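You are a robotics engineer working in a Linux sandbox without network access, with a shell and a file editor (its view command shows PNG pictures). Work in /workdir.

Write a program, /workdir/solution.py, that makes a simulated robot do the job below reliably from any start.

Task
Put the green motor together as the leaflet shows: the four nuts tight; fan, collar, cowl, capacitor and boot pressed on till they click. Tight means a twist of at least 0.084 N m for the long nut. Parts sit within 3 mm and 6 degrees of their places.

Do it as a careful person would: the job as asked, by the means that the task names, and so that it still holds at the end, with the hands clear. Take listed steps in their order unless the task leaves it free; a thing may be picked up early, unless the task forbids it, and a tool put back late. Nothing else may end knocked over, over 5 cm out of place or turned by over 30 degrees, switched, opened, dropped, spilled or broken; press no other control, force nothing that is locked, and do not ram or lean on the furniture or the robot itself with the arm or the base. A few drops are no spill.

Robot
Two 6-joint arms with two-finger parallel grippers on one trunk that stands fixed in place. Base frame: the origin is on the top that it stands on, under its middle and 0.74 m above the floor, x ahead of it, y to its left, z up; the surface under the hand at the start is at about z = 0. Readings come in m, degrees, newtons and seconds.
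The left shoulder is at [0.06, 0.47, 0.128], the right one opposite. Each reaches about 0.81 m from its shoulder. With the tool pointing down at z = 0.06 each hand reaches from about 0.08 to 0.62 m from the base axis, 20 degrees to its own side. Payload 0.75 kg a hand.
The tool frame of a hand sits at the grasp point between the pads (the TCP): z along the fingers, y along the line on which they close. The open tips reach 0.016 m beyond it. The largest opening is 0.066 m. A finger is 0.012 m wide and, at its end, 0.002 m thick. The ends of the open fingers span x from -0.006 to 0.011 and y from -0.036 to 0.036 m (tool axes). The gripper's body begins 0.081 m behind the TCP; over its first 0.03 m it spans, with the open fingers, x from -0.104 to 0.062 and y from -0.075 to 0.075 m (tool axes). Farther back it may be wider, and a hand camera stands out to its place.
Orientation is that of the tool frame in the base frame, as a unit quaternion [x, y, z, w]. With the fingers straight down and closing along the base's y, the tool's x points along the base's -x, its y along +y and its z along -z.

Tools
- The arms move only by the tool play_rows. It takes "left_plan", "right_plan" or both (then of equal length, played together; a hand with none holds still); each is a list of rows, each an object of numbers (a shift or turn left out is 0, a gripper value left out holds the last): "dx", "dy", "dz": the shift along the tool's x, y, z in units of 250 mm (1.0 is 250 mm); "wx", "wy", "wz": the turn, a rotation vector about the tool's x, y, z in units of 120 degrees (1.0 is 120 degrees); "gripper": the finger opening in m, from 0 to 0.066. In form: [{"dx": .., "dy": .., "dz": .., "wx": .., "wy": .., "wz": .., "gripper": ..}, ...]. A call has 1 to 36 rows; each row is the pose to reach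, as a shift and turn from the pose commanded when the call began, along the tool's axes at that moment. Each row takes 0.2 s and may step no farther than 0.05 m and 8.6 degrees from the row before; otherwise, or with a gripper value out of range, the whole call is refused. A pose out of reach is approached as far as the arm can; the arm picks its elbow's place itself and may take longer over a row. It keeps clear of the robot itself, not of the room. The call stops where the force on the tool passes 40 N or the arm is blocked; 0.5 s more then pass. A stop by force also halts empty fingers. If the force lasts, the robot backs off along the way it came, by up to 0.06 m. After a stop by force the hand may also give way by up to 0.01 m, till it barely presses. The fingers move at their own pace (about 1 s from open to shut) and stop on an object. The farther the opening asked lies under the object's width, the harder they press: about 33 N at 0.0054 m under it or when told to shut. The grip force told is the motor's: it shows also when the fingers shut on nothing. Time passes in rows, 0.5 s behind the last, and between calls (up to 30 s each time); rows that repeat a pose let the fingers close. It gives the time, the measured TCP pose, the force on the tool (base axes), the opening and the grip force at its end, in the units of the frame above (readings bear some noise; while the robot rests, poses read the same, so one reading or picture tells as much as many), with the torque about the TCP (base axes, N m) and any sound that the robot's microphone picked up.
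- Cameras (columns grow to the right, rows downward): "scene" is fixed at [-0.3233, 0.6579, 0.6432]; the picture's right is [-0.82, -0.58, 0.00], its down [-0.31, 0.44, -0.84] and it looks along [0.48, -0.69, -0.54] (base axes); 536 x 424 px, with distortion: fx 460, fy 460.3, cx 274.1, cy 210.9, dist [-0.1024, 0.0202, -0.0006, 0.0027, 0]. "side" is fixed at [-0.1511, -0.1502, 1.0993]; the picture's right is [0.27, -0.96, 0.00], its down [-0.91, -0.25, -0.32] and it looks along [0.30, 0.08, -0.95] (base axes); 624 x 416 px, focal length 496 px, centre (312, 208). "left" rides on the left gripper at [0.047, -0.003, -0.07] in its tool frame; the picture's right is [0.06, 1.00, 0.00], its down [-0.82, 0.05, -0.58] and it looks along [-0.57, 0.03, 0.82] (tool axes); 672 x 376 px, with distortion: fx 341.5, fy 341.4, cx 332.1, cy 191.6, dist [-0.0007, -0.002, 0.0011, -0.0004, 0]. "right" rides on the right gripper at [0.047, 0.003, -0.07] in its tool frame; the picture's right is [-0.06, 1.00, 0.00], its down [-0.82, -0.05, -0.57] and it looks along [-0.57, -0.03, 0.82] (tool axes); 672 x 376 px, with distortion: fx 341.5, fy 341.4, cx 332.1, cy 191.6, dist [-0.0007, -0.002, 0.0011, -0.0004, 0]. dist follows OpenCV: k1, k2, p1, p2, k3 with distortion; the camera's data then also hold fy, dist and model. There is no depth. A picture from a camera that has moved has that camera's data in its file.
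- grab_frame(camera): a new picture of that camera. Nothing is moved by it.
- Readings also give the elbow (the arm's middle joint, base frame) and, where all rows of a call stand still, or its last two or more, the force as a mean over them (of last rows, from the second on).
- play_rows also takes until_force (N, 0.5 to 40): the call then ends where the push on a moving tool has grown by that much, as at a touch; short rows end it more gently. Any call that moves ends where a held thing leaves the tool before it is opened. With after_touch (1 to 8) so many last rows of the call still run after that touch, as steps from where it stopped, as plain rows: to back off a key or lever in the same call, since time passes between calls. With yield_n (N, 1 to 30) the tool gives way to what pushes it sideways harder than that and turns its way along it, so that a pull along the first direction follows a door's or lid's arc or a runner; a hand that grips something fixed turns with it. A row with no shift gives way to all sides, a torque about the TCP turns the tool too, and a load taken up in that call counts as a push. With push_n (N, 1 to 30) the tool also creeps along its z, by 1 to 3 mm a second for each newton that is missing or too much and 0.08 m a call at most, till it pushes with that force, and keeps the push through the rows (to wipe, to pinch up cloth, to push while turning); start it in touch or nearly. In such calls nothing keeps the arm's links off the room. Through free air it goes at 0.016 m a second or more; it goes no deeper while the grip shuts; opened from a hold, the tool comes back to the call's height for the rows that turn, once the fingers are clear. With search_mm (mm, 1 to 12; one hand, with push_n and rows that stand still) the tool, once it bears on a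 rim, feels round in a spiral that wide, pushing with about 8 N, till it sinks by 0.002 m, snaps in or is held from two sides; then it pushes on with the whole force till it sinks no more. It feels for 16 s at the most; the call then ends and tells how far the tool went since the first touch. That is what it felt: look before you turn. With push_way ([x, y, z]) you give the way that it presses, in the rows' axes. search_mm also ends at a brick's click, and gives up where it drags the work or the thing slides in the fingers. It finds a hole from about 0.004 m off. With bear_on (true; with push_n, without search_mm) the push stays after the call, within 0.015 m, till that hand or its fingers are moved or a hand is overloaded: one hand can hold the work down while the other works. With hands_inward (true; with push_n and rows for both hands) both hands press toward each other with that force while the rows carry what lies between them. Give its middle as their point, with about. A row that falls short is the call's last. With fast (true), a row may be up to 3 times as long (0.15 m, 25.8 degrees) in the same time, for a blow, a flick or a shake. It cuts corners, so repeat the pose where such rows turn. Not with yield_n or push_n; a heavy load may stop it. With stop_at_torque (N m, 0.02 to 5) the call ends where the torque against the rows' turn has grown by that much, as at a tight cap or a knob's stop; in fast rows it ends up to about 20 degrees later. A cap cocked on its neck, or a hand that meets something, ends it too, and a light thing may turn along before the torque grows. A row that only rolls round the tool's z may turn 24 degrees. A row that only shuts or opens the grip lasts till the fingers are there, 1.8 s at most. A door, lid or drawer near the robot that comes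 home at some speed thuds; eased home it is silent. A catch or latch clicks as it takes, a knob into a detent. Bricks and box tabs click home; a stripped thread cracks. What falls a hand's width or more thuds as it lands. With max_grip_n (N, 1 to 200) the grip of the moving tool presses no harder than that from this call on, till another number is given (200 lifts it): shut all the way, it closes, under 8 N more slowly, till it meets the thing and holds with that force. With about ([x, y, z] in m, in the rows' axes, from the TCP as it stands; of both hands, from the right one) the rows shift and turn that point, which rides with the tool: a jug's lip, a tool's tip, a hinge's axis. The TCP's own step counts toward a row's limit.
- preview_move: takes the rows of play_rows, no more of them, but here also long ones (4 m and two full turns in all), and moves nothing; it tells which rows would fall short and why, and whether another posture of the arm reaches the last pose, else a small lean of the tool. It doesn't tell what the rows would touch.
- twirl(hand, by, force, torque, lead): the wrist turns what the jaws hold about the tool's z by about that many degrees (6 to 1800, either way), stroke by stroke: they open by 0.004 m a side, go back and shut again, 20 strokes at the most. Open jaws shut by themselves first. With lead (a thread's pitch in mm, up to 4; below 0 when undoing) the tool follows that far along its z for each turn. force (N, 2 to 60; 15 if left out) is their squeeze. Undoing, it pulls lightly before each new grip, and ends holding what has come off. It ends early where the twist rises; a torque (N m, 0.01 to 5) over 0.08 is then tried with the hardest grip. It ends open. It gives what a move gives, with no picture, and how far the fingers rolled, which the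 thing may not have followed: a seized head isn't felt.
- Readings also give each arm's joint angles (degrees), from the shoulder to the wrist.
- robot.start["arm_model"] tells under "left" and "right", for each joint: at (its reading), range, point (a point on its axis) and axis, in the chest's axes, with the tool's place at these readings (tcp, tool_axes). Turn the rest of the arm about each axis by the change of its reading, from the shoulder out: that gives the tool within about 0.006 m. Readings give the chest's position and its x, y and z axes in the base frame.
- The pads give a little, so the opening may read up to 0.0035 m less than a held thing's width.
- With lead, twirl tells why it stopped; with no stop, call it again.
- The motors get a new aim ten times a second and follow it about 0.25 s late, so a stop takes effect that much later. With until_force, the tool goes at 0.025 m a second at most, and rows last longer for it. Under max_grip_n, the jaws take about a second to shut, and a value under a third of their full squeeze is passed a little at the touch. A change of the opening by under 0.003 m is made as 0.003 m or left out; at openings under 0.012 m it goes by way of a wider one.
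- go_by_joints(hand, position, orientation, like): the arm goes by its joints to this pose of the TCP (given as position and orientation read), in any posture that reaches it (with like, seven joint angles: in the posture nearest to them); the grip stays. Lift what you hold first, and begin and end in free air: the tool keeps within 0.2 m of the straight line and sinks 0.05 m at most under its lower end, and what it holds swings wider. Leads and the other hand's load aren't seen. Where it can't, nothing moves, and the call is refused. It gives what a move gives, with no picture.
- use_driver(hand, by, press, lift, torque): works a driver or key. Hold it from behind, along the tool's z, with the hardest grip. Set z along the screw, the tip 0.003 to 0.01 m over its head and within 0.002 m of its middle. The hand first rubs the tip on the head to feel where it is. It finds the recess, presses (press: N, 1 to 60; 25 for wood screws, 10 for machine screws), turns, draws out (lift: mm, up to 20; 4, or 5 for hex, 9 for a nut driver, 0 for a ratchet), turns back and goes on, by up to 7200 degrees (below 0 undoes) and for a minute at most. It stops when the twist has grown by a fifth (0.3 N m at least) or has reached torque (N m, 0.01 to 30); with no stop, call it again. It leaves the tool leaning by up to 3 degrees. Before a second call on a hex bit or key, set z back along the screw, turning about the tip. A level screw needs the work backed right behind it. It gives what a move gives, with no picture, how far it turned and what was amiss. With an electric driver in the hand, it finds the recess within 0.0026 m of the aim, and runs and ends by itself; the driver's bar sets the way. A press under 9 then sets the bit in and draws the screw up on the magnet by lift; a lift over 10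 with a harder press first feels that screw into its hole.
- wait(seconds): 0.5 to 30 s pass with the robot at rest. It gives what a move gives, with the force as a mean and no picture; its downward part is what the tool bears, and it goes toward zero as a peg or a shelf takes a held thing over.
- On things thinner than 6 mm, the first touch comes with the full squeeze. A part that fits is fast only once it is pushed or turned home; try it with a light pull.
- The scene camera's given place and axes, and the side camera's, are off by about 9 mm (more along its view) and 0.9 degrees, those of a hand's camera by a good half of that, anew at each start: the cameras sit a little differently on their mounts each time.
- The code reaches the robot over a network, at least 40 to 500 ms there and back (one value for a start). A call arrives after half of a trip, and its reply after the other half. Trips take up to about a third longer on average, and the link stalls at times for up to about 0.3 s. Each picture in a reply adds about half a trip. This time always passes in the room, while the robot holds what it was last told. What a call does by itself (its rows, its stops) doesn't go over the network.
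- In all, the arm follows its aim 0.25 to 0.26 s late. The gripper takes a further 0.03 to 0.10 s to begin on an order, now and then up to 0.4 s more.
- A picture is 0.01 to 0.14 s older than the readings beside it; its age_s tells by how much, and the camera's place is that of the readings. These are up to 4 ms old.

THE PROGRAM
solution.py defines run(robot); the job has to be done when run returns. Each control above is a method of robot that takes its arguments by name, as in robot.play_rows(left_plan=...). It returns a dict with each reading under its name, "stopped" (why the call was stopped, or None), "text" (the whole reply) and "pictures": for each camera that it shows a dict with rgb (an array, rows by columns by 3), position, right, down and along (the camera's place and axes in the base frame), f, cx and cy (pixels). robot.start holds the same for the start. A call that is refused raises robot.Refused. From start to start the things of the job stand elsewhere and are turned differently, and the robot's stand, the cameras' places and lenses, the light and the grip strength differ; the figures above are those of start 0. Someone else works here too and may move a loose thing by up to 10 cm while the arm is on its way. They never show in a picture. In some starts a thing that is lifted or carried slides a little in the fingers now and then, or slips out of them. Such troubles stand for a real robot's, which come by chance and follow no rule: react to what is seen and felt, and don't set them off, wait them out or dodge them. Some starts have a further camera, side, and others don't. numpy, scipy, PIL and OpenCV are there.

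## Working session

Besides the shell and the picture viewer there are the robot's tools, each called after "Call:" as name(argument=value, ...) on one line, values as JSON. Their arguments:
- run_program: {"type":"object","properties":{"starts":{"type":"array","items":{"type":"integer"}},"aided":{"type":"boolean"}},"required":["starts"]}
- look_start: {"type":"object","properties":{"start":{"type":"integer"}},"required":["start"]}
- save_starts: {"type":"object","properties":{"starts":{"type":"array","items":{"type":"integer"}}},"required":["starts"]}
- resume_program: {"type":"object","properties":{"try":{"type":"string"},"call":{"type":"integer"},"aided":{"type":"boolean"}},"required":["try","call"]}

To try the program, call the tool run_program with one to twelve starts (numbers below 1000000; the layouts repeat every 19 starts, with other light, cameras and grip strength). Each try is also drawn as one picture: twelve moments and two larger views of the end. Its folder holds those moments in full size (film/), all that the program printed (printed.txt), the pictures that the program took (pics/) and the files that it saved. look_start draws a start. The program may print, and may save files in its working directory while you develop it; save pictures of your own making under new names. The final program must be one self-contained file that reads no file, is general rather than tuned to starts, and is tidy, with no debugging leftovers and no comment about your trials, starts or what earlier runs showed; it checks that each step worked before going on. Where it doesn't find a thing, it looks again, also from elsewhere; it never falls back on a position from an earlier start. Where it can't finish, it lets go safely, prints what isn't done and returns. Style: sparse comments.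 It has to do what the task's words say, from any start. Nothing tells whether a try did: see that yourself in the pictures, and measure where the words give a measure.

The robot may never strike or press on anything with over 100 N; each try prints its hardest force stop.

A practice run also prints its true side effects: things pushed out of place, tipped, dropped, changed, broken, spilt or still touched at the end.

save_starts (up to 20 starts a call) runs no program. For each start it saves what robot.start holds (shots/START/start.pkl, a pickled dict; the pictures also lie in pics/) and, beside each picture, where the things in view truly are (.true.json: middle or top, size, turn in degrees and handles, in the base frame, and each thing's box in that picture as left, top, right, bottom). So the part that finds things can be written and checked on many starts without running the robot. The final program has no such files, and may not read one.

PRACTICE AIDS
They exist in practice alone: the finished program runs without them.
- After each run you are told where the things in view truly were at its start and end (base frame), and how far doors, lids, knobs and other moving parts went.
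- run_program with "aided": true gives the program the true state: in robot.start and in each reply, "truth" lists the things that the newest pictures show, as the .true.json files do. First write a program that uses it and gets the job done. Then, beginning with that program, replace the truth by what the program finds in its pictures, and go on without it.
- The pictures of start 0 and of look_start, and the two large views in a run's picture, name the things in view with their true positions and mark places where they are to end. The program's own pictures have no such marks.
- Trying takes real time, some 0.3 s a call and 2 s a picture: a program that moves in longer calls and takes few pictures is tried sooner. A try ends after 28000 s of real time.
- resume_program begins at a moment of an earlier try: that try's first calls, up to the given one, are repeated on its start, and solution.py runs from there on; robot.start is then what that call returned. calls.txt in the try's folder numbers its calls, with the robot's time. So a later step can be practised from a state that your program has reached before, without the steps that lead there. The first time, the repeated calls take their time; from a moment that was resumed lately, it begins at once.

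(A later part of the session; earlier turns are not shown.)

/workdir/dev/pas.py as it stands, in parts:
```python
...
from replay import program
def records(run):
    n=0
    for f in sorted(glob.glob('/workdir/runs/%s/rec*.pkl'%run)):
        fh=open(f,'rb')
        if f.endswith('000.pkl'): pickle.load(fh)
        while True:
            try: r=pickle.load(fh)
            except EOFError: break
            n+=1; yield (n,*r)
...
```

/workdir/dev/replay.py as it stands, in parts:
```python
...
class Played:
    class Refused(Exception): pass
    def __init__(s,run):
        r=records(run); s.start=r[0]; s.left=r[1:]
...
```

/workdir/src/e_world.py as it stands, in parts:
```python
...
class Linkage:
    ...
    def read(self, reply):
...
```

```bash
cd /workdir; cat src/i_job.py; cat src/z_dev.py
```

```text
# ---------------------------------------------------------------- the job

STROKE = 119.0
ATTEMPTS, PRESSES, SEARCHES = 14, 2, 3


class Step:
    """One part's way in, by the heights of its foot.

    At each gate it has to pass a rim; a part that clicks comes to rest lead above its home till it is pressed.
    """

    def __init__(self, kind, guide, home, gates, lead=0.0, covers=(), angle=0):
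        self.kind, self.guide, self.home, self.gates = kind, guide, home, gates
        self.rest, self.covers, self.angle = home + lead, covers, angle
        self.thing, self.tight, self.done = None, False, False
        self.presses = self.searches = 0


def steps():
    return [Step(ROTOR, "housing", ROTOR_HOME, (66.0,)),
            Step(SLINGER, "shaft", 105.5, (SHAFT_TOP,)),
            Step(BEARING, "shaft", 113.5, (SHAFT_TOP,)),
            Step(SHIELD, "shaft", RIM_TOP, (SHAFT_TOP - 18.2, STUD_TOP), covers=(SLINGER, BEARING)),
            *(Step(NUT, "stud", 114.8, (STUD_TOP,), angle=angle) for angle in (45, 225, 135, 315)),
            Step(SEAL, "shaft", 129.5, (SHAFT_TOP,)),
            Step(SPACER, "shaft", 137.5, (SHAFT_TOP,)),
            Step(FAN, "shaft", 146.6, (SHAFT_TOP,), 1.5),
            Step(COLLAR, "shaft", 168.5, (SHAFT_TOP,), 1.5),
            Step(COWL, "housing", 114.6, (152.0, 119.3), 2.2, covers=(ROTOR, SEAL, SPACER, FAN, COLLAR)),
            Step(CAPACITOR, "cup", CUP_FLOOR, (CUP_TOP,), 5.5),
            Step(BOOT, "capacitor", CUP_FLOOR + 44.8, (CUP_FLOOR + 56,), 1.5)]


class Job(Hands):
    def __init__(self, robot):
        super().__init__(robot)
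        self.steps = steps()
        self.troubles = (Trouble, robot.Refused, ValueError)

    def base(self, step):
        """The thing that guides a step's part."""
        guides = {"shaft": self.world.of(ROTOR), "cup": [self.cup], "capacitor": self.world.of(CAPACITOR)}
        return guides.get(step.guide, [self.housing])[0]

    def station_of(self, step, level):
        """The part's pose when its foot is at this level on its way in."""
        base = self.housing if step.kind is SHIELD and level < STUD_TOP + 10 else self.base(step)
        foot = {ROTOR: ROTOR_HOME, CAPACITOR: CUP_FLOOR}.get(base.kind, 0.0)
        offset = around(STUD_RADIUS if step.guide == "stud" else 0, step.angle, level - foot)
        return pose(carry(base.pose, offset), self.housing.pose[:3, :3])

    def above(self, step):
        return {ROTOR: STUD_TOP + 10, SHIELD: SHAFT_TOP + 10, COWL: SHAFT_TOP + 10}.get(step.kind, step.gates[0] + 16)

    def stations(self, step):
        stations = [self.station_of(step, level) for level in (step.home + 4, step.gates[0], self.above(step))]
        return stations + [stations[0] @ pose(axes=rz(-STROKE * k / 4)) for k in range(1, 5) if step.kind is NUT]

    def fetch(self, step):
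        """Gets the step's part into a hand that can put it in."""
        kind, tilts = step.kind, (0,) if step.kind is NUT else TILTS

        def onward(spot, room, bound):
            return min((cost + self.grasp(arm, kind, spot, tilt, room, bound - cost)[0] for cost, tilt, arm in ways), default=np.inf)

        for _ in range(10):
            for arm in self.arms:
                if arm.held:
                    return arm
            if all(t.missed for t in self.world.of(kind, "loose")):
                self.seek([kind])
            things = sorted((t for t in self.world.of(kind, "loose") if not t.missed), key=lambda t: abs(t.pose[1, 3]))
            if not things:
                step.searches += 1
                step.thing = next(t for t in self.world.of(kind) if t.missed)
                step.thing.kind = kind
                self.book(step, step.rest, 0)
                raise Trouble("the %s was not found" % kind.name)
            things = [t for t in things if t.glimpse is None] or things
            if things[0].glimpse is not None:
                self.confirm(things[0])
                continue
            if things[0].kind is not kind:
                self.stand_up(things[0])
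                continue
            things = [t for t in things if t.kind is kind]
            cost, arm, tool, thing = min(((*self.choose(t, self.stations(step), tilts), t) for t in things), key=lambda plan: plan[0])
            if cost < np.inf:
                if cost > 14 and self.drag(thing, cost):
                    continue
                note("plan", kind.name, arm.side, cost, thing.pose[:3, 3], "tilt", 180 - lean_of(tool), arm.chain.joints(tool))  # dev
                self.take(arm, thing, tool)
                return arm
            room = Room(self.world)
            ways = sorted(((self.delivery(arm, kind, inverse(grasp_at(kind, 30, tilt)), self.stations(step), room)[0], tilt, arm)
                           for arm in self.arms for tilt in tilts[:3]), key=lambda way: way[0])[:3]
            ways = [way for way in ways if way[0] < np.inf]
            if not any(self.relay(thing, onward) for thing in things) and not self.drag(things[0]):
                break
        raise Trouble("the %s is out of reach" % kind.name)

    def vantage(self, arm, step, tool):
        """A pose with a free straight way to this one, from which the held part does not hide where it is to go."""
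        room, level = Room(self.world), min(step.gates[0] + 30 * (step.kind is ROTOR), SHAFT_TOP)
        level = SHAFT_TOP if step.kind in (SHIELD, COWL) else level
        mouth = carry(self.station_of(step, level), around({"stud": 3, "cup": 17, "capacitor": 15}.get(step.guide, 5), range(0, 360, 30)))
        ahead, best = unit(-tool[:3, 0] * [1, 1, 0]), (-1, tool)
        for offsets in (range(0, 22, 7), range(-10, -81, -10)):
            for by in offsets:
                moved = shifted(tool, by * ahead)
                if arm.reach(moved) is None or room.clearance(moved, arm.width, arm.burden) < 5:
                    break
                seen = carry(inverse(moved @ arm.mount), mouth)
                shown = (~screened([(fingers(round(arm.width)), inverse(arm.mount)), (arm.held.kind.solids, arm.seen)], seen)
                         & (np.abs(seen[:, 1] / seen[:, 2]) < 0.5)).mean() - abs(by) / 250
                if shown > best[0]:
                    best = shown, moved
        return best[1]

    def line_up(self, arm, step):
        """Brings the held part over its place; gives the turn with which it is to go in."""
        kind = step.kind
        for _ in range(3):
            grip = arm.grip
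            cost, yaw = self.delivery(arm, kind, grip, self.stations(step), Room(self.world))
            if yaw is None:
                raise Trouble("the %s cannot be brought to its place" % kind.name)
            tool = self.station_of(step, self.above(step)) @ pose(axes=rz(yaw)) @ inverse(grip)
            note("deliver", cost, yaw, arm.chain.joints(tool))  # dev
            self.travel(arm, self.vantage(arm, step, tool))
            self.inspect(arm)
            if norm(step_between(grip, arm.grip)) < 5:
                break
        return yaw

    def insert(self, arm, step):
        """Threads the held part on and takes it down to where it rests.

        The soft seal would be stripped out of the fingers, so it is let go once it is on the shaft.
        """
        kind, yaw = step.kind, self.line_up(arm, step)
        tool = lambda level: self.station_of(step, level) @ pose(axes=rz(yaw)) @ inverse(arm.grip)
        foot = lambda: self.level(arm.tool @ arm.grip)
        arm.glide(tool(self.above(step)))
        self.left.clicks = self.right.clicks = 0
        for gate in step.gates:
            first, through = gate == step.gates[0], max(gate - 2.4, step.rest + 0.8)
            within = (0.5 if first and kind is not ROTOR else 0.9, 1.6, 1.2, 0.4 if kind is SHIELD else 5.0)
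            for _ in range(4):
                arm.glide(tool(gate + 9), 6.0, free=first)
                self.look(arm, discover=False)
                arm.glide(tool(gate + 4.5), 2.5, free=first)
                contact = carry(arm.grip, {ROTOR: 33, SHIELD: 18.2 * first}.get(kind, 0) * UP)
                arm.settle(tool(gate - 2), contact, within, 6.0)
                self.look(arm, discover=False)
                arm.settle(tool(gate - 2), contact, 1.1 * np.array(within), 6.0)
                note_truth(kind)  # dev
                checkpoint(self, "gate " + kind.name)  # dev
                arm.plunge(contact, foot() - gate + 6)
                note("gate", gate, "foot", foot(), "off", carry(arm.tool, contact) - carry(tool(foot()), contact), arm.force)  # dev
                arm.wiggle(lambda: foot() > through)
                self.look(arm, discover=False)
                note_truth(kind)  # dev
                if foot() < through + 0.3:
                    break
            else:
                raise Trouble("the %s does not go in" % kind.name)
        step.thing, step.presses = arm.held, 0
        if kind is NUT:
            self.screw(arm, step)
        elif kind is not SEAL:
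            if foot() > step.rest + 8:
                arm.glide(tool(step.rest + 5), 5.0, free=False)
                note("near", foot(), arm.force)  # dev
            arm.plunge(arm.grip[:3, 3], foot() - step.rest + 3.5)
            note("seat", foot(), arm.force)  # dev
        self.release(arm, step)
        self.rise(arm)

    def level(self, place):
        return carry(inverse(self.housing.pose), place[:3, 3])[2]

    def fast(self, step):
        """Whether a part has been drawn tight or has clicked, if it is one that has to."""
        return step.tight if step.kind is NUT else step.rest == step.home or self.left.clicks + self.right.clicks > 0

    def book(self, step, level, yaw):
        """Notes that the step's part sits on its guide."""
        thing, place = step.thing, self.station_of(step, level)
        thing.pose, thing.state, thing.missed = place @ pose(axes=rz(yaw - heading(place[:, 0]))), "placed", False
        self.world.filter.reset(thing, variances(0.4, 0.4, 1.0, 0.5, 0.5, 2.0), self.base(step))

    def release(self, arm, step):
        place = arm.tool @ arm.grip
        self.let_go(arm)
        level = step.home if self.fast(step) else self.level(place) if step.kind is NUT else step.rest
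        self.book(step, level, heading(place[:, 0]))

    def trace(self, view, step):
        """The score and the pose of the part's best fit along its way in, also where it hangs cocked on the first rim."""
        thing, kind, gate = step.thing, step.kind, step.gates[0]
        yaw, trials = heading(thing.pose[:, 0]), []
        turns = [(0, 0, angle) for angle in range(0, 1 + 45 * (kind is NUT), 15)]
        starts = list(itertools.product(np.arange(step.home, gate + 3, 4), turns))
        starts += [(gate - 3, lean) for lean in around(28, range(0, 360, 45)) if kind.height < 20 and kind is not NUT]
        for level, turned in starts:
            self.book(step, level, yaw)
            thing.pose, cocked = thing.pose @ pose(axes=turn(turned)), level > gate - 8
            trial = self.world.match(view, thing, variances(cocked, cocked, 2, [1 + 10 * cocked] * 2, 5))
            trials.append((trial.score * (trial.paint > 0.4) * (trial.count > 20), view.camera @ trial.place))
        return max(trials, key=lambda trial: trial[0])

    def check(self, step):
        """Looks for the part on its guide; gives the height of its foot."""
        thing, kind = step.thing, step.kind
        arm = min(self.arms, key=lambda arm: norm(arm.tool[:3, 3] - thing.middle))
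        here = [self.look(arm)] if norm(arm.tool[:3, 3] - thing.middle) < 110 + kind.height else []
        low, high = (carry(place, min(kind.height, 90) * UP) for place in (thing.pose, self.station_of(step, step.gates[0])))
        for view in itertools.chain(here, self.watch(low), self.watch(high, 2)):
            fit, booked = view.fits.get(thing), (self.level(thing.pose), heading(thing.pose[:, 0]))
            if not (fit and fit.score > 0.7 and fit.paint > 0.4):
                score, place = self.trace(view, step)
                note("along", kind.name, score, self.level(place), lean_of(place), fit and fit.score, booked[0])  # dev
                better = score > (fit.score + 0.08 if fit and fit.paint > 0.4 else 0.6)
                self.book(step, *((self.level(place) + lean_of(place) // 6, heading(place[:, 0])) if better else booked))
                if not (better or fit and fit.paint > 0.4):
                    continue
            note("checked", kind.name, fit and fit.score, fit and fit.paint, step_between(self.station_of(step, step.home), thing.pose))  # dev
            note_truth(kind)  # dev
            return self.level(thing.pose)
        thing.last, thing.state, thing.missed, thing.fallen, step.thing = thing.middle, "lost", True, True, None
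        raise Trouble("the %s is not on its place" % kind.name)

    def press(self, step):
        """Presses a part home with the fingertips, which straddle the shaft."""
        checkpoint(self, "press " + step.kind.name)  # dev
        thing, kind, tip = step.thing, step.kind, np.array([PAD, 0, TIP])
        fork, top = max(kind.width / 2 + 3.5, 12.2), carry(thing.pose, (kind.height + 5) * UP)
        tools = {yaw: pose(top - pointing(yaw, 0) @ tip, pointing(yaw, 0)) for yaw in range(0, 360, 10)}
        options, room = {yaw: (tool, backed(tool, HOVER)) for yaw, tool in tools.items()}, Room(self.world, [thing])
        _, yaw, arm = min(((*easiest(arm, options, room, fork + 10), arm) for arm in self.arms),
                          key=lambda way: way[0] + norm(way[2].tool[:3, 3] - top) / 100)
        if yaw is None:
            raise Trouble("the %s cannot be pressed" % kind.name)
        goal = self.approach(arm, thing, tools[yaw], fork + 10)
        for slack in (1.0, 1.1):
            arm.settle(shifted(goal(), -5 * UP), tip, slack * np.array((0.5 + (kind.width > 25), 1.8, 1.5, 8)), 4.5)
            if slack == 1:
                self.look(arm, discover=False)
        arm.open_to(fork)
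        arm.failures.pop()
        foot, seen = lambda: self.level(arm.tool) - TIP - kind.height, self.level(thing.pose)
        if seen > step.rest + 4:
            tool, first = lambda level: shifted(goal(), (level - seen - 5) * UP), max(seen - 11, step.rest)
            arm.glide(tool(first), 2.5, start=goal(), free=False)
            note("fork", first, foot(), arm.force)  # dev
            arm.wiggle(lambda: foot() > first + 4)
            if first > step.rest + 5:
                arm.glide(tool(step.rest + 5), 2.5, start=tool(first), free=False)
        arm.plunge(tip, foot() - step.rest + 3)
        note("touch", foot(), arm.width, carry(arm.tool, tip) - carry(goal(), tip), arm.force)  # dev
        for force in (14, 20, 25, 29, 33, 36, 39, 46):
            clicked = self.fast(step)
            done = arm.push(tip, force)
            note("push", force, self.level(arm.tool) - TIP - kind.height, carry(arm.tool, tip) - carry(goal(), tip), arm.force)  # dev
            if clicked or self.fast(step) and force > 30 or not done:
                break
        if done:
            arm.push(tip, 0)
        arm.glide(shifted(arm.tool, 6 * UP), 2.0, free=False)
        arm.open_to(fork + 20)
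        self.book(step, step.home if self.fast(step) else step.rest, heading(thing.pose[:, 0]))
        self.rise(arm)

    def take_off(self, step):
        """Lifts a part that does not go home off its guide. A collar that has fallen is then taken to be on its head."""
        checkpoint(self, "take off " + step.kind.name)  # dev
        thing, kind = step.thing, step.kind
        lift = (self.above(step) - self.level(thing.pose)) * UP
        _, arm, tool = self.choose(thing, [shifted(thing.pose, lift)], TILTS)
        if arm is None:
            return
        self.clasp(arm, thing, tool)
        arm.failures.pop()
        arm.load = kind.mass
        arm.glide(shifted(arm.tool, lift), 3.0, free=False)
        step.thing = None
        note_truth(kind)  # dev
        if kind is COLLAR and thing.fallen:
            thing.kind = FLIPPED_COLLAR

    def rescrew(self, step):
        """Takes a nut that is on its stud anew and screws it on."""
        thing, room = step.thing, Room(self.world, [step.thing])
        tools = {yaw: thing.pose @ grasp_at(NUT, yaw, 0) for yaw in range(30, 390, 60)}
        options = {yaw: [backed(tool, HOVER)] + [thing.pose @ pose(axes=rz(-STROKE * k / 4)) @ grasp_at(NUT, yaw, 0) for k in range(5)]
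                   for yaw, tool in tools.items()}
        _, yaw, arm = min(((*easiest(arm, options, room, NUT.width + 9), arm) for arm in self.arms), key=lambda way: way[0])
        if yaw is None:
            raise Trouble("the nut cannot be taken on its stud")
        self.clasp(arm, thing, tools[yaw])
        arm.failures.pop()
        self.screw(arm, step)
        self.release(arm, step)
        self.rise(arm)

    def screw(self, arm, step):
        """Runs a nut down its stud stroke by stroke and draws it tight."""
        checkpoint(self, "screw")  # dev
        foot = lambda: self.level(arm.tool @ arm.grip)
        start, level = arm.command[5], foot()
        for stroke in range(26):
            free = arm.send(arm.rolls(STROKE), stop_at_torque=0.06)
            note("stroke", stroke, free, foot(), arm.width, arm.reply[arm.side + "_torque"][2], arm.force)  # dev
            if not free and self.tighten(arm):
                step.tight = True
                return
            level = max(level - STROKE / 360, step.home)
            back = [arm.command] + arm.rolls((start - arm.command[5]) * arm.chain.sign)
            rest = back[-1].copy()
            if stroke == 0 or not free:
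                rest[:5] = (arm.q - arm.lag(arm.q, 0.5 * np.eye(6)[1]))[:5]
            rest[1] += 0.1 * np.clip(foot() - level, 0, 2)
            arm.send(back + [rest] * 2, [NUT.width + 7] * (len(back) + 1) + [NUT.width - 4])
            if arm.width < NUT.width - 3:
                raise Trouble("the nut has left the fingers")
        raise Trouble("the nut does not get tight")

    def tighten(self, arm):
        """Turns on slowly; tells whether the nut has stood up to a firm twist."""
        arm.open_to(0)
        twists = [0.0]
        for _ in range(12):
            arm.send(arm.rolls(1.5 if twists[-1] > 0.12 else 4))
            twists.append(arm.reply[arm.side + "_torque"][2])
            note("tighten", twists[-1], arm.q[5], arm.width)  # dev
            if min(twists[-2:]) > 0.17:
                arm.send(arm.rolls(-1))
                return True
        return False

    def recover(self, step):
        """Gets the hands empty and clear after a trouble."""
        for arm in self.arms:
            thing = arm.held
            if thing and arm.slipped and norm((arm.tool @ arm.grip - self.station_of(step, step.home))[:2, 3]) < 12:
                step.thing = thing
            if thing and thing is step.thing:
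                self.release(arm, step)
            elif thing and arm.slipped:
                self.let_go(arm)
            if thing or Room(self.world).clearance(arm.tool, arm.width) < 12 or arm.tool[2, 3] < 50:
                self.rise(arm)
                self.look(arm)
            if arm.held:
                self.set_down(arm)
            with suppress(Trouble):
                self.park(arm)

    def advance(self, step):
        """Takes a step on from wherever it stands, till it is seen to be done."""
        if not step.thing:
            self.insert(self.fetch(step), step)
        for tried in range(4):
            high = self.check(step) - step.home > (3.0 if tried or step.rest > step.home else 2.0)
            if self.fast(step) and not high:
                for kind in step.covers:
                    self.world.of(kind)[0].state = "covered"
                step.done = True
                return
            if step.kind is NUT:
                step.tight = False
                self.rescrew(step)
            elif step.presses < PRESSES:
                step.presses += 1
                self.press(step)
            else:
                step.presses = 0
                self.take_off(step)
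                break
        raise Trouble("the %s does not go home" % step.kind.name)

    def work(self):
        if not self.cup:
            self.survey()
            note_world(self)  # dev
        for step in self.steps:
            step.done |= step.kind.name in OPTS.get("skip", "")  # dev
            for attempt in itertools.count(1):
                try:
                    if attempt > 1:
                        self.recover(step)
                    if not step.done:
                        checkpoint(self, step.kind.name)  # dev
                        self.advance(step)
                    break
                except self.troubles as trouble:
                    note("TROUBLE", trouble, "" if isinstance(trouble, Trouble) else traceback.format_exc())  # dev
                    if attempt == ATTEMPTS or step.searches == SEARCHES:
                        raise

    def finish(self):
        """Lets go of everything, takes the hands away and tells what is left."""
        left = [step for step in self.steps if not step.done]
        if left and self.cup:
            with suppress(*self.troubles):
                self.recover(left[0])
        for arm in self.arms:
            with suppress(*self.troubles):
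                self.park(arm)
        print("Not done: " + ", ".join(step.kind.name for step in left) if left else "The motor is put together.")


def run(robot):
    job = Job(robot)
    try:
        job.work()
    except Exception as trouble:
        note(traceback.format_exc())  # dev
        print("Stopped:", trouble)
    job.finish()
import os, pickle, time, traceback, io
np.set_printoptions(precision=2, suppress=True, linewidth=220)
DEV = dict(log=None, calls=0, clock=0.0, pic=0, truth=None, dir='.', draw=True)
def note(*a):
    if DEV['log'] is None: DEV['log'] = open(DEV['dir'] + '/log.txt', 'w', buffering=1)
    print('[%d %.0fs]' % (DEV['calls'], DEV['clock']), *[round(float(x), 2) if isinstance(x, (float, np.floating)) else x for x in a], file=DEV['log'])
def note_fit(view, thing, fit):
    view.__dict__.setdefault('tried', []).append((thing, fit))
def note_view(bench, view):
    tried = view.__dict__.get('tried', [])
    note('view', view.number, view.arm.side, ' | '.join('%s %.2f/%.1f/%.1f%s' % (t.kind.name[-6:], f.score, f.share, f.paint, ' s%.0f' % f.surprise * int(f.surprise > 8) if t in view.fits and hasattr(f, 'surprise') else '' if t in view.fits else ' X%.0f' % getattr(f, 'surprise', 0)) for t, f in tried if f.count > 20 and (f.share > 0.25 or f.count > 50) and t.state != 'held'))
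    if not DEV['draw']: return
    im = cv2.resize((255 * (view.rgb[:, :, ::-1] / 255.) ** 0.8).astype(np.uint8), None, fx=2, fy=2, interpolation=cv2.INTER_CUBIC)
    for f in {id(f): f for f in [f for _, f in tried] + list(view.fits.values())}.values():
        if f.count >= 10 and hasattr(f, 'hits') and len(f.hits) == len(f.points):
            for p, h in zip(view.project(carry(f.place, f.points)), f.hits):
                cv2.circle(im, tuple(int(v) for v in ((p + 0.5) * 2 - 0.5) * 16), 14, (0, 255, 0) if h else (0, 0, 255), -1, cv2.LINE_AA, 4)
    os.makedirs(DEV['dir'] + '/o', exist_ok=True)
    cv2.imwrite(DEV['dir'] + '/o/%03d.jpg' % view.number, im[::-1, ::-1])
    view.tried = []
NAMES = {'rotor': 'cleaned rotor', 'bearing': 'bearing', 'fan': 'cooling fan', 'capacitor': 'motor capacitor'}
def note_truth(kind):
    for t in DEV['truth'] or []:
        if NAMES.get(kind.name, kind.name) in t['name'] and (kind is not NUT or t['centre'][2] > 0.05): note('  truth', t['name'], [round(1000 * c) for c in t['centre']], 'z', t['foot_top_z'], 'yaw', t['yaw'], 'tilt', t['tilt'], {k: v for k, v in t.items() if k not in ('name', 'centre', 'size', 'yaw', 'tilt', 'foot_top_z', 'box')} or '')
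def note_world(bench):
    for t in bench.world.present():
        s = np.sqrt(np.abs(np.diag(bench.world.filter.spread)[t.span]))
        note('  thing', t.kind.name, t.state, 'MISSED' * int(t.missed), t.pose[:3, 3], 'yaw %.1f lean %.1f' % (heading(t.pose[:, 0]), lean_of(t.pose)), s[:3])
    for a in bench.arms: note('  arm', a.side, a.errors[:12], a.mount[:3, 3], step_between(a.nominal.base, a.chain.base), a.bias[-1], a.bias[1])
def _slim(self): return {k: v for k, v in self.__dict__.items() if k in ('rgb', 'size', 'focal', 'centre', 'lens')}
View.__getstate__ = _slim
class Saver(pickle.Pickler):
    def persistent_id(self, o):
        if isinstance(o, Kind): return o.name + '~' * o.on_side + '^' * isinstance(o, Inverted)
        if isinstance(o, Recorder): return '#robot'
        if isinstance(o, type) and globals().get(o.__name__) is o and o.__module__ == Kind.__module__: return '@' + o.__name__
        if isinstance(o, dict) and 'pictures' in o: return '#reply'
class Loader(pickle.Unpickler):
    def persistent_load(self, k):
        if k == '#robot': return DEV['robot']
        if k == '#reply': return {}
        if k[0] == '@': return globals()[k[1:]]
        v = next(v for v in globals().values() if isinstance(v, Kind) and v.name == k.rstrip('~^'))
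        return v.lying if k[-1] == '~' else (v.inverted or FLIPPED_COLLAR) if k[-1] == '^' else v
def checkpoint(bench, name):
    note('=====', name, 'cpu %.0f real %.0f' % (time.process_time(), time.time() - DEV['t0']))
    with open(DEV['dir'] + '/state_%s_%d.pkl' % (name.replace(' ', ''), DEV['calls']), 'wb') as f: Saver(f).dump(bench)
    if OPTS.get('stop') == name.replace(' ', ''): raise KeyboardInterrupt
class Recorder:
    def __init__(self, robot):
        self.r, self.Refused, self.start = robot, robot.Refused, robot.start
        self.n = 0; self.f = open(DEV['dir'] + '/rec000.pkl', 'wb'); pickle.dump(robot.start, self.f)
    def __getattr__(self, name):
        def call(**kw):
            DEV['calls'] += 1
            if self.f.tell() > 30e6: self.n += 1; self.f.close(); self.f = open(DEV['dir'] + '/rec%03d.pkl' % self.n, 'wb')
            try: d = getattr(self.r, name)(**kw)
            except self.Refused as e:
                note('REFUSED', name, e); pickle.dump((name, kw, e.args), self.f); raise
            pickle.dump((name, kw, d), self.f); self.f.flush()
            DEV['clock'] = d.get('clock', DEV['clock'])
            if name == 'grab_frame': DEV['truth'] = d.get('truth')
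            if name == 'preview_move': return d
            odd = {k: v for k, v in d.items() if v and not k.startswith(('left_', 'right_', 'chest')) and 'allow a turn' not in k and not k.startswith(('stopped in','arm_model','stops so')) and k not in ('text', 'clock', 'truth', 'pictures', 'taken')}
            if odd: note('reply', name, odd)
            return d
        return call
_View_init = View.__init__
def _init(self, p): _View_init(self, p); self.number = DEV['calls']
View.__init__ = _init
_run = run
def run(robot):
    DEV['t0'] = time.time()
    DEV['robot'] = robot = Recorder(robot)
    try:
        if 'state' in OPTS:
            DEV['calls'] = int(OPTS['state'].split('_')[-1][:-4])
            bench = Loader(open('/workdir/runs/' + OPTS['state'], 'rb')).load()
            globals().get('experiment', Job.work)(bench)
        elif 'exp' in OPTS: experiment(Job(robot))
        else: _run(robot)
    except KeyboardInterrupt: note('stopped by option')
    except Exception:
        note(traceback.format_exc()); print(traceback.format_exc()[-600:])
    note('END cpu %.0f real %.0f' % (time.process_time(), time.time() - DEV['t0']))
```

```bash
cd /workdir; cat src/f_arm.py
```

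```text
# ---------------------------------------------------------------- moving

PLAY = np.array([0.29, 0.18, 0.5, 0.2, 0.22, 0.27])
PLAY_UNDER_LOAD = np.array([0, 0.06, 0, 0, 0, 0])
SAG = np.array([0, 0.12, 0.12, 0.4, 0.4, 0])
GIVE = np.array([0.2, 0.2, 0.2, 0.4, 0.4, 0])
SCATTER = 0.1
OPEN = 66.0
LEAST_ELBOW = 27.0


def pointing(yaw, tilt):
    """Tool axes with the camera's view along yaw and the fingers tilted that way."""
    return rz(yaw) @ ry(-tilt) @ DOWN


def backed(tool, by):
    return shifted(tool, -by * tool[:3, 2])


class Arm(Linkage):
    """Drives an arm to true poses, allowing for the sag and the friction of its joints."""

    def __init__(self, robot, side, estimate):
        super().__init__(side, robot.start, estimate)
        self.robot = robot
        self.command = None
        self.way = np.ones(6)
        self.bias = {-1: np.zeros(6), 1: np.zeros(6)}
        self.held = self.seen = self.gauge = None
        self.reply, self.clicks, self.slipped, self.failures = robot.start, 0, False, []

    @property
    def grip(self):
        """The pose of the held part in the tool's frame."""
        return self.mount @ self.seen

    @property
    def burden(self):
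        return self.held and (self.held.kind, self.grip)

    @property
    def home(self):
        return self.chain.joints(self.station(35, 230, 280))

    def station(self, bearing, radius, level, tilt=0.0, roll=0.0):
        """A pose by its bearing from the shoulder, counted from straight ahead toward the other arm."""
        yaw = bearing * self.chain.sign
        return pose(self.chain.shoulder * [1, 1, 0] + around(radius, yaw, level), pointing(yaw + roll, tilt))

    def take(self, reply):
        self.reply = self.listen(reply)
        self.read(reply)
        return reply

    def listen(self, reply):
        sounds = str(reply.get("heard"))
        self.clicks += sounds.count("snap") + sounds.count("click") - sounds.count("pop")
        return reply

    def lag(self, q, way):
        moments = self.chain.moments(q, self.load)
        return (SAG * moments - way * (PLAY + PLAY_UNDER_LOAD * np.abs(moments))
                + (1 + way) / 2 * self.bias[1] + (1 - way) / 2 * self.bias[-1])

    def reach(self, tool):
        """The joints for a pose, or None if they would be out of range."""
        q = self.chain.joints(tool)
        return q if (np.abs(q - LIMITS.mean(1)) < np.ptp(LIMITS, axis=1) / 2 - 6).all() and q[2] > LEAST_ELBOW else None

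    def sync(self):
        """Gives the arm a known command near where it stands."""
        q = self.q - self.lag(self.q, np.zeros(6))
        q[2] = max(q[2], 16)
        tool = self.nominal.tool(q)
        try:
            self.take(self.robot.go_by_joints(hand=self.side, position=(tool[:3, 3] / 1000).tolist(),
                                              orientation=Rotation.from_matrix(tool[:3, :3]).as_quat().tolist()))
            self.command = q
        except self.robot.Refused:
            self.command = self.q - self.lag(self.q, np.zeros(6))

    def rows(self, commands, grip=None):
        start, rows = self.nominal.tool(self.command), []
        for q, width in zip(commands, np.broadcast_to(np.array(grip, object), len(commands))):
            step = step_between(start, self.nominal.tool(q)) / np.repeat([250, 120], 3)
            rows.append(dict(zip(("dx", "dy", "dz", "wx", "wy", "wz"), map(float, step))))
            if width is not None:
                rows[-1]["gripper"] = float(np.clip(width, 0, OPEN)) / 1000
        return rows

    def send(self, commands, grip=None, **options):
        """Plays joint commands; tells whether the arm went through all of them."""
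        for first in range(0, len(commands), 36):
            batch = commands[first:first + 36]
            reply = self.take(self.robot.play_rows(**{self.side + "_plan": self.rows(batch, grip)}, **options))
            self.command = batch[-1].copy()
            stopped = reply["stopped"] or any("out of reach" in key for key in reply)
            if stopped:
                note("stopped", self.side, reply["stopped"], [reply[k] for k in reply if "out of reach" in k])  # dev
                self.command = self.q.copy()
            barely = self.held and (self.held.kind.base is SEAL or self.gauge < 6)
            if self.held and self.width < self.gauge - 5 or barely and "left the tool" in str(stopped):
                self.slipped = True
                raise Trouble("the %s has slipped out of the fingers" % self.held.kind.name)
            if stopped:
                return False
        return True

    def follow(self, path, grip=None, free=True, relax=False):
        """Goes through true joint angles. In free air it relaxes idle joints and learns how far the others trail."""
        here, commands, moved = self.q.copy(), [], np.zeros(6, bool)
        command = here - self.lag(here, np.zeros(6)) if free or relax else self.command
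        for joints in path:
            goal = joints - self.deviation(joints - self.errors[:6])
            going = np.abs(goal - here) > 0.04
            self.way = np.where(going, np.sign(goal - here), self.way)
            command = np.where(going, goal - self.lag(goal, self.way), command)
            command[2] = max(command[2], 14)
            here, moved = np.where(going, goal, here), moved | going
            commands.append(command)
        if not self.send(commands, grip):
            self.sync()
            raise Trouble("the %s hand was stopped on its way" % self.side)
        if free:
            error = np.clip(self.q - here, -0.6, 0.6) * moved
            for way in (-1, 1):
                self.bias[way] += error * np.where(self.way == way, 0.35, 0.1)

    def line(self, goal, step=8.0, start=None):
        """Joints along a straight line to a pose."""
        start = self.tool if start is None else start
        move = step_between(start, goal)
        count = int(max(norm(move[:3]) / step, norm(move[3:]) / 5)) + 1
        return [self.chain.joints(nudged(start, move * k / count)) for k in range(1, count + 1)]

    def glide(self, goal, step=8.0, start=None, free=True):
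        self.follow(self.line(goal, step, start), free=free)

    def point_slopes(self, point):
        """Shift of a point that rides with the tool, and the tool's turn, for one degree of each joint."""
        slopes = self.chain.jacobian(self.joints)
        slopes[:3] += np.radians(np.cross(slopes[3:].T, self.tool[:3, :3] @ point)).T
        return slopes

    def settle(self, goal, point, within, gap=0.0, tries=8):
        """Corrects till a point that rides with the tool lies at its goal, or where a plunge of gap leads there.

        Each joint that moves stops a little at random, so as few are used as will do.
        within holds the tolerances across, upward, in lean and in turn.
        """
        for attempt in range(tries + 1):
            slopes, tool = self.point_slopes(point), self.tool
            miss = np.r_[carry(goal, point) - carry(tool, point), turn_of(goal[:3, :3] @ tool[:3, :3].T)]
            weigh = np.eye(6)
            if gap:
                weigh[[0, 1, 3, 4], 2] = -slopes[[0, 1, 3, 4], 1] / slopes[2, 1]
                miss += gap * slopes[:, 1] / slopes[2, 1]
            note("settle", attempt, weigh @ miss)  # dev
            weigh /= np.repeat(within, (2, 1, 2, 1))[:, None]
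            slopes, miss = weigh @ slopes, weigh @ miss
            if attempt == tries or max(norm(miss[:2]), abs(miss[2]), norm(miss[3:5]), abs(miss[5])) < 1:
                return
            options = []
            for use in map(np.array, list(itertools.product((0, 1), repeat=6))[1:]):
                change = np.linalg.solve((slopes * use).T @ (slopes * use) + 0.05 * np.eye(6), use * (slopes.T @ miss))
                options.append((((SCATTER * slopes * use) ** 2).sum() + ((slopes @ change - miss) ** 2).sum(), tuple(change)))
            self.follow([self.joints + min(options)[1]])

    def plunge(self, point, depth):
        """Lowers a point by the shoulder alone, which keeps its aim."""
        change = np.eye(6)[1] * depth / -self.point_slopes(point)[2, 1]
        shares = np.linspace(0, 1, int(abs(depth) / 2) + 2)
        self.follow([self.joints + change * share for share in shares], free=False, relax=True)

    def wiggle(self, stuck):
        """Circles the hand by its wrist, ever wider while it is stuck; the rest of the arm keeps pressing."""
        middle = self.command.copy()
        for radius in (0.5, 0.75, 1.0):
            if stuck():
                self.send([middle + np.r_[0, 0, 0, around(radius, angle)[:2], 0] for angle in range(0, 420, 30)] + [middle])
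                note("wiggled", radius, self.tool[:3, 3], self.force)  # dev

    def push(self, point, force):
        """Presses straight down at a point, each joint wound up by its share of the force."""
        twists = -force * np.degrees(self.point_slopes(point)[2]) / 1000
        command = self.q - self.lag(self.q, np.clip(twists, -1, 1)) + GIVE * twists
        return self.send(list(np.linspace(self.command, command, 5)[1:]) + [command] * 2)

    def rolls(self, angle, pace=23.9):
        """Commands that turn the hand clockwise by that angle."""
        goal = self.command + np.eye(6)[5] * self.chain.sign * angle
        return list(np.linspace(self.command, goal, int(abs(angle) / pace) + 2)[1:])

    def leeway(self, tool, width):
        """Asks the robot how much nearer to the mast or the arm's own base a low pose might be."""
        place, shoulder, most = tool[:3, 3] * [1, 1, 0], self.chain.shoulder * [1, 1, 0], 15.0
        by_mast = norm(place) < 170 or place[0] < 40 and place[1] * shoulder[1] < 0
        if tool[2, 3] > 120 or not by_mast and norm(place - shoulder) > 280:
            return most
        inward = unit(-place if by_mast else shoulder - place)
        over = self.chain.joints(shifted(backed(tool, 80), 80 * UP))
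        path = [*np.linspace(self.joints, self.home, 4)[1:], *np.linspace(self.home, over, 6)[1:],
                *(self.chain.joints(shifted(tool, by * inward)) for by in (-most, most))]
        rows = self.rows([q - self.deviation(q) - self.lag(q, np.zeros(6)) for q in path])
        text = self.robot.preview_move(**{self.side + "_plan": rows})["text"]
        note("leeway", self.side, tool[:3, 3], 180 - lean_of(tool), text[:130])  # dev
        short = re.search(r"row %d:.*?short by ([\d.]+) m" % len(rows), text)
        if not short and "%d (row" % len(rows) in text and "other arm" not in text:
            return -most
        wider = (min(width, 45) - min(self.width, 45)) / 4 * by_mast
        return most - 1000 * float(short[1] if short and "other arm" not in text else 0) - wider

    def open_to(self, width, squeeze=200):
        self.send([self.command], grip=width, max_grip_n=squeeze)

    def pinch(self, width):
        """Feels for a soft thing, then closes just so far that it is this wide, with the fingertips free of the bench."""
        force = lambda: self.reply[self.side + "_finger_force"]
        for _ in range(3):
            self.open_to(width - 2)
            felt = force() > 2.1
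            note("probe", self.width, force())  # dev
            self.open_to(width + 5)
            if felt:
                break
            self.plunge((PAD, 0, TIP), 1.2)
        aim = width - 0.2
        for left in range(7, -1, -1):
            self.open_to(aim)
            note("pinch", aim, self.width, force())  # dev
            rubs, there = self.width > width - 0.25 and force() > 2.1, abs(self.width - width) < 0.25
            if there and not rubs and force() > 0.15 or not left:
                break
            width -= 0.25 * (there and not rubs)
            aim += 0.7 * (width - self.width) * (not rubs)
            self.open_to(width + 5)
            if rubs:
                self.plunge((PAD, 0, TIP), -1.0)

    def picture(self):
        view = View(self.listen(self.robot.grab_frame(camera=self.side))["pictures"][self.side])
        view.arm, view.q = self, self.q
        self.aim(view)
        return view

    def aim(self, view):
        view.camera = self.camera
        view.screens = [(fingers(round(self.width)), inverse(self.mount))]
        if self.held:
            view.screens.append((self.held.kind.solids, self.seen))

    def paced(self, path, speed=28.0):
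        """Picks rows along a fine path so that the arm starts and stops gently."""
        tools = [self.chain.tool(q) for q in path]
        steps = [step_between(a, b) for a, b in zip(tools, tools[1:])]
        gone = np.r_[0, np.cumsum([max(norm(s[:3]) / speed, norm(s[3:]) / 6.5, 1e-6) for s in steps])]
        count = int(gone[-1]) + 3
        rate = np.minimum(np.minimum(np.arange(1, count + 1), np.arange(count, 0, -1)) / 3, 1)
        marks = np.cumsum(rate) / rate.sum() * gone[-1]
        return list(np.array([np.interp(marks, gone, column) for column in np.array(path).T]).T)


class Room:
    """What the hands must keep clear of, as points with a margin each."""
    FIXED = np.vstack([cloud(MAST, 10), cloud(PEDESTALS, 14)])

    def __init__(self, world, skip=()):
        things = [t for t in world.present() if t not in skip]
        groups = [(self.FIXED, 4.0)] + [(carry(t.pose, t.kind.cloud), 15.0 if t.kind is LEAFLET else 0.0) for t in things]
        self.points = np.vstack([points for points, _ in groups]).astype(np.float32)
        self.margins = np.concatenate([np.full(len(points), margin) for points, margin in groups])

    def clearance(self, tool, width, load=None, most=30.0):
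        """The least gap round the hand; load is the kind and the in-hand pose of what it carries."""
        local = (self.points - np.float32(tool[:3, 3])) @ np.float32(tool[:3, :3])
        x, y, z = local.T
        near = (np.abs(x + 20) < 135) & (np.abs(y) < 125) & (np.abs(z + 50) < 220)
        local, margins, gap = local[near], self.margins[near], most
        x, y, z = local.T
        for block in fingers(round(width)) + BODY:
            low, high = block.corners.min(0) - gap - 15, block.corners.max(0) + gap + 15
            close = (x > low[0]) & (x < high[0]) & (y > low[1]) & (y < high[1]) & (z > low[2]) & (z < high[2])
            if close.any():
                gap = min(gap, (block.distance(local[close]) - margins[close]).min())
        gap = min(gap, 3 * carry(tool, np.vstack([block.corners for block in BODY]))[:, 2].min())
        if load and len(local):
            kind, grip = load
            own = carry(inverse(grip), local)
            outside = np.maximum(norm(own[:, :2], axis=1) - kind.radius, np.abs(own[:, 2] - kind.height / 2) - kind.height / 2)
            gap = min(gap, (outside - margins).min())
        return gap

    def route(self, arm, goal, width):
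        """Stretches of joint angles that lead to a pose without touching anything, or None."""
        load, ends = arm.burden, [arm.tool, goal]
        slack = [self.clearance(tool, width, load) for tool in ends]

        def bottom(tool):
            return carry(tool, carry(arm.grip, arm.held.kind.cloud) if load else [(0, 0, TIP)])[:, 2].min()

        floor = min(20.0, *(bottom(end) - 4 for end in ends))
        bend = max(LIMITS[4, 1] - 4, arm.joints[4] + 1)

        def safe(path, margin):
            if np.abs(np.diff(path, axis=0)).max(initial=0) > 45:
                return False
            for i in np.argsort(np.arange(len(path)) * 0.618 % 1):
                tool = arm.chain.tool(path[i])
                need = min(margin, *(gap - 1.5 + margin / 120 * norm((tool - end)[:3, 3]) for gap, end in zip(slack, ends)))
                if path[i][2] < 13 or path[i][4] > bend:
                    return False
                if bottom(tool) < floor or self.clearance(tool, width, load, margin + 1) < need:
                    return False
            return True

        def through(*tools):
            return [arm.chain.joints(tools[0])] + [q for a, b in zip(tools, tools[1:]) for q in arm.line(b, 10, a)]

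        @lru_cache(None)
        def leg(end, level, aside, margin):
            """The way between an end and a raised pose, nearer to the shoulder or farther ahead, if it is free."""
            start, (inward, ahead) = ends[end], aside
            home, rise = (arm.chain.shoulder - start[:3, 3]) * [1, 1, 0], max(level - start[2, 3], 0)
            if norm(home) - inward < 120 * bool(inward):
                return None
            top = shifted(start, inward * unit(home) + (ahead, 0, rise))
            while arm.chain.joints(top)[2] < LEAST_ELBOW - 2:
                top = shifted(top, 5 * unit(home))
            top = arm.chain.tool(np.minimum(arm.chain.joints(top), (180, 180, 180, 180, LIMITS[4, 1] - 8, 180)))
            paths = (through(start, shifted(start, first * UP), top) for first in (0, 20, 35, 55) if first <= rise)
            return next((path for path in paths if safe(path, margin)), None)

        def lowered(across):
            """The way out and across for a load, which is raised no sooner than it has to be."""
            tools = [arm.chain.tool(q) for q in across]
            drops = [tools[0][2, 3] - ends[0][2, 3]]
            for tool in tools:
                tries = np.arange(drops[-1], 0, -10)
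                drops.append(next((by for by in tries if safe([arm.chain.joints(shifted(tool, -by * UP))], 22)), 0))
            low, by = [tools[-1]], 0
            for tool, most in zip(tools[-2::-1], drops[-2::-1]):
                by = min(most, by + 2 * norm((tool - low[0])[:2, 3]))
                low.insert(0, shifted(tool, -by * UP))
            return through(ends[0], low[0]), through(*low)

        levels = min(end[2, 3] for end in ends) + np.array([0, 30, 60, 90, 120, 150, 190, 230, 270])
        asides = ((0, 0), (70, 0), (140, 0), (210, 0), (0, 100))
        options = itertools.product(levels[levels < 380], asides, asides, (18, 10, 5))
        for level, a, b, margin in sorted(options, key=lambda o: o[0] + 0.6 * sum(o[1] + o[2]) - 40 * o[3]):
            out, back = leg(0, level, a, margin), leg(1, level, b, margin)
            if out and back:
                across = list(np.linspace(out[-1], back[-1], int(np.abs(back[-1] - out[-1]).max() / 1.5) + 2))
                if safe(across, margin):
                    note("route", level, a, b, margin, slack)  # dev
                    if load and safe(sum(low := lowered(across), []), margin):
                        out, across = low
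                    return [path for path in (out, across, back[::-1]) if np.abs(path[-1] - path[0]).max() > 0.3]
        return None
```

```bash
cd /workdir; export OMP_NUM_THREADS=1 OPENBLAS_NUM_THREADS=1; cat dev/replay.py | head -40; python - <<'E'
s=open('dev/pas.py').read()
s=s.replace("def records(run):","class Refused(Exception): pass\ndef records(run):",1)
open('dev/pas.py','w').write(s)
E
timeout 500 python dev/pas.py 036_start104 bearing_109 123 2>&1 | tail -40
```

```text
"""replay.py RUN [opts]: runs the current sources on a recorded run's replies (commands are ignored)."""
import sys,glob,pickle,os
def stream(run):
    for name in sorted(glob.glob(f'/workdir/runs/{run}/rec*.pkl')):
        f=open(name,'rb')
        try:
            while True: yield pickle.load(f)
        except (EOFError,pickle.UnpicklingError): pass
def records(run): return list(stream(run))
class Played:
    class Refused(Exception): pass
    def __init__(s,run):
        r=records(run); s.start=r[0]; s.left=r[1:]
    def __getattr__(s,name):
        def call(**kw):
            if not s.left: raise KeyboardInterrupt
            n,k,d=s.left.pop(0)
            if n!=name: print('diverged: asked',name,'recorded',n); raise KeyboardInterrupt
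            if isinstance(d,tuple): raise s.Refused(*d)
            return d
        return call
def program(opts={},out='/tmp/rp'):
    src=''.join(open(f).read() for f in sorted(glob.glob('/workdir/src/[a-y]_*.py')))+'\n\nOPTS=%r\n'%opts+open('/workdir/src/z_dev.py').read()
    if 'exp' in opts: src+='\n'+open('/workdir/dev/'+opts['exp']).read()
    os.makedirs(out,exist_ok=True); open(out+'/prog.py','w').write(src); g={'__name__':'solution'}
    exec(compile(src,out+'/prog.py','exec'),g); g['DEV']['dir']=out
    return g
if __name__=='__main__':
    opts=dict(a.split('=',1) for a in sys.argv[2:]); g=program(opts,opts.get('out','/tmp/rp')); g['run'](Played(sys.argv[1]))
[111 wide bearing 0.68 0.82 1.07 False [ 2.12 13.93 -3.48 -2.06 -1.03 0.28] 
[111 cpu 1.69 
[111 now bearing Kind SURE [139.37 57.02 3.56] 0.03 1.07 
[113 wide bearing 0.41 0.91 1.21 True [ -0.66 -3.22 2.08 -20.22 8.43 0.71] 
[113 cpu 1.89 
[113 now bearing Kind SURE [140.19 55.34 5.13] 21.91 1.21 
[115 cpu 0.42 
[115 now bearing Kind SURE [139.37 56.02 6.34] 21.74 1.13 
[117 cpu 0.49 
[117 now bearing Kind SURE [138.72 57. 7.84] 20.05 1.13 
[119 cpu 0.47 
[119 now bearing Kind SURE [138.73 56.96 7.86] 20.31 1.18 
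[121 cpu 0.34 
[121 now bearing Kind SURE [138.76 56.86 7.98] 20.73 1.24 
[123 cpu 0.41 
[123 now bearing Kind SURE [138.72 57.06 8.11] 20.41 1.22 
```

```bash
cd /workdir; export OMP_NUM_THREADS=1 OPENBLAS_NUM_THREADS=1; (timeout 500 python dev/pas.py 036_start109 rotor_52 63 2>&1 | tail -40 > /tmp/a1.txt; timeout 500 python dev/pas.py 036_start107 boot_451 486 2>&1 | tail -60 > /tmp/a3.txt) & (timeout 560 python dev/pas.py 036_start109 slinger_148 196 2>&1 | tail -60 > /tmp/a2.txt) ; wait; cat /tmp/a1.txt; echo; cat /tmp/a2.txt; echo; cat /tmp/a3.txt
```

```text
Traceback (most recent call last):
  File "/workdir/dev/pas.py", line 37, in <module>
    passive(run,state,last,each=each)
    ~~~~~~~^^^^^^^^^^^^^^^^^^^^^^^^^^
  File "/workdir/dev/pas.py", line 26, in passive
    b.study(v); g['note']('cpu',time.time()-t)
    ~~~~~~~^^^
  File "/tmp/pas_036_start109/prog.py", line 1671, in study
    self.find_more(view)
    ~~~~~~~~~~~~~~^^^^^^
  File "/tmp/pas_036_start109/prog.py", line 1700, in find_more
    self.enter(view, stance, fit)
    ~~~~~~~~~~^^^^^^^^^^^^^^^^^^^
  File "/tmp/pas_036_start109/prog.py", line 1714, in enter
    if fit.merit < 0.8 + 0.15 * mistakes or (world.gap(carry(place, kind.height * UP)) < 6 if fit.askew else beside < 2):
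                                             ~~~~~~~~~^^^^^^^^^^^^^^^^^^^^^^^^^^^^^^^^
  File "/tmp/pas_036_start109/prog.py", line 1009, in gap
    return cKDTree(np.vstack(known)).query(points)[0].min()
           ^^^^^^^^^^^^^^^^^^^^^^^^^^^^^^^^^^^^^^^^^^^^^^
AttributeError: 'float' object has no attribute 'min'

Traceback (most recent call last):
  File "/workdir/dev/pas.py", line 37, in <module>
    passive(run,state,last,each=each)
    ~~~~~~~^^^^^^^^^^^^^^^^^^^^^^^^^^
  File "/workdir/dev/pas.py", line 26, in passive
    b.study(v); g['note']('cpu',time.time()-t)
    ~~~~~~~^^^
  File "/tmp/pas_036_start109/prog.py", line 1671, in study
    self.find_more(view)
    ~~~~~~~~~~~~~~^^^^^^
  File "/tmp/pas_036_start109/prog.py", line 1700, in find_more
    self.enter(view, stance, fit)
    ~~~~~~~~~~^^^^^^^^^^^^^^^^^^^
  File "/tmp/pas_036_start109/prog.py", line 1714, in enter
    if fit.merit < 0.8 + 0.15 * mistakes or (world.gap(carry(place, kind.height * UP)) < 6 if fit.askew else beside < 2):
                                             ~~~~~~~~~^^^^^^^^^^^^^^^^^^^^^^^^^^^^^^^^
  File "/tmp/pas_036_start109/prog.py", line 1009, in gap
    return cKDTree(np.vstack(known)).query(points)[0].min()
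           ^^^^^^^^^^^^^^^^^^^^^^^^^^^^^^^^^^^^^^^^^^^^^^
AttributeError: 'float' object has no attribute 'min'

Traceback (most recent call last):
  File "/workdir/dev/pas.py", line 37, in <module>
    passive(run,state,last,each=each)
    ~~~~~~~^^^^^^^^^^^^^^^^^^^^^^^^^^
  File "/workdir/dev/pas.py", line 26, in passive
    b.study(v); g['note']('cpu',time.time()-t)
    ~~~~~~~^^^
  File "/tmp/pas_036_start107/prog.py", line 1671, in study
    self.find_more(view)
    ~~~~~~~~~~~~~~^^^^^^
  File "/tmp/pas_036_start107/prog.py", line 1700, in find_more
    self.enter(view, stance, fit)
    ~~~~~~~~~~^^^^^^^^^^^^^^^^^^^
  File "/tmp/pas_036_start107/prog.py", line 1714, in enter
    if fit.merit < 0.8 + 0.15 * mistakes or (world.gap(carry(place, kind.height * UP)) < 6 if fit.askew else beside < 2):
                                             ~~~~~~~~~^^^^^^^^^^^^^^^^^^^^^^^^^^^^^^^^
  File "/tmp/pas_036_start107/prog.py", line 1009, in gap
    return cKDTree(np.vstack(known)).query(points)[0].min()
           ^^^^^^^^^^^^^^^^^^^^^^^^^^^^^^^^^^^^^^^^^^^^^^
AttributeError: 'float' object has no attribute 'min'
```

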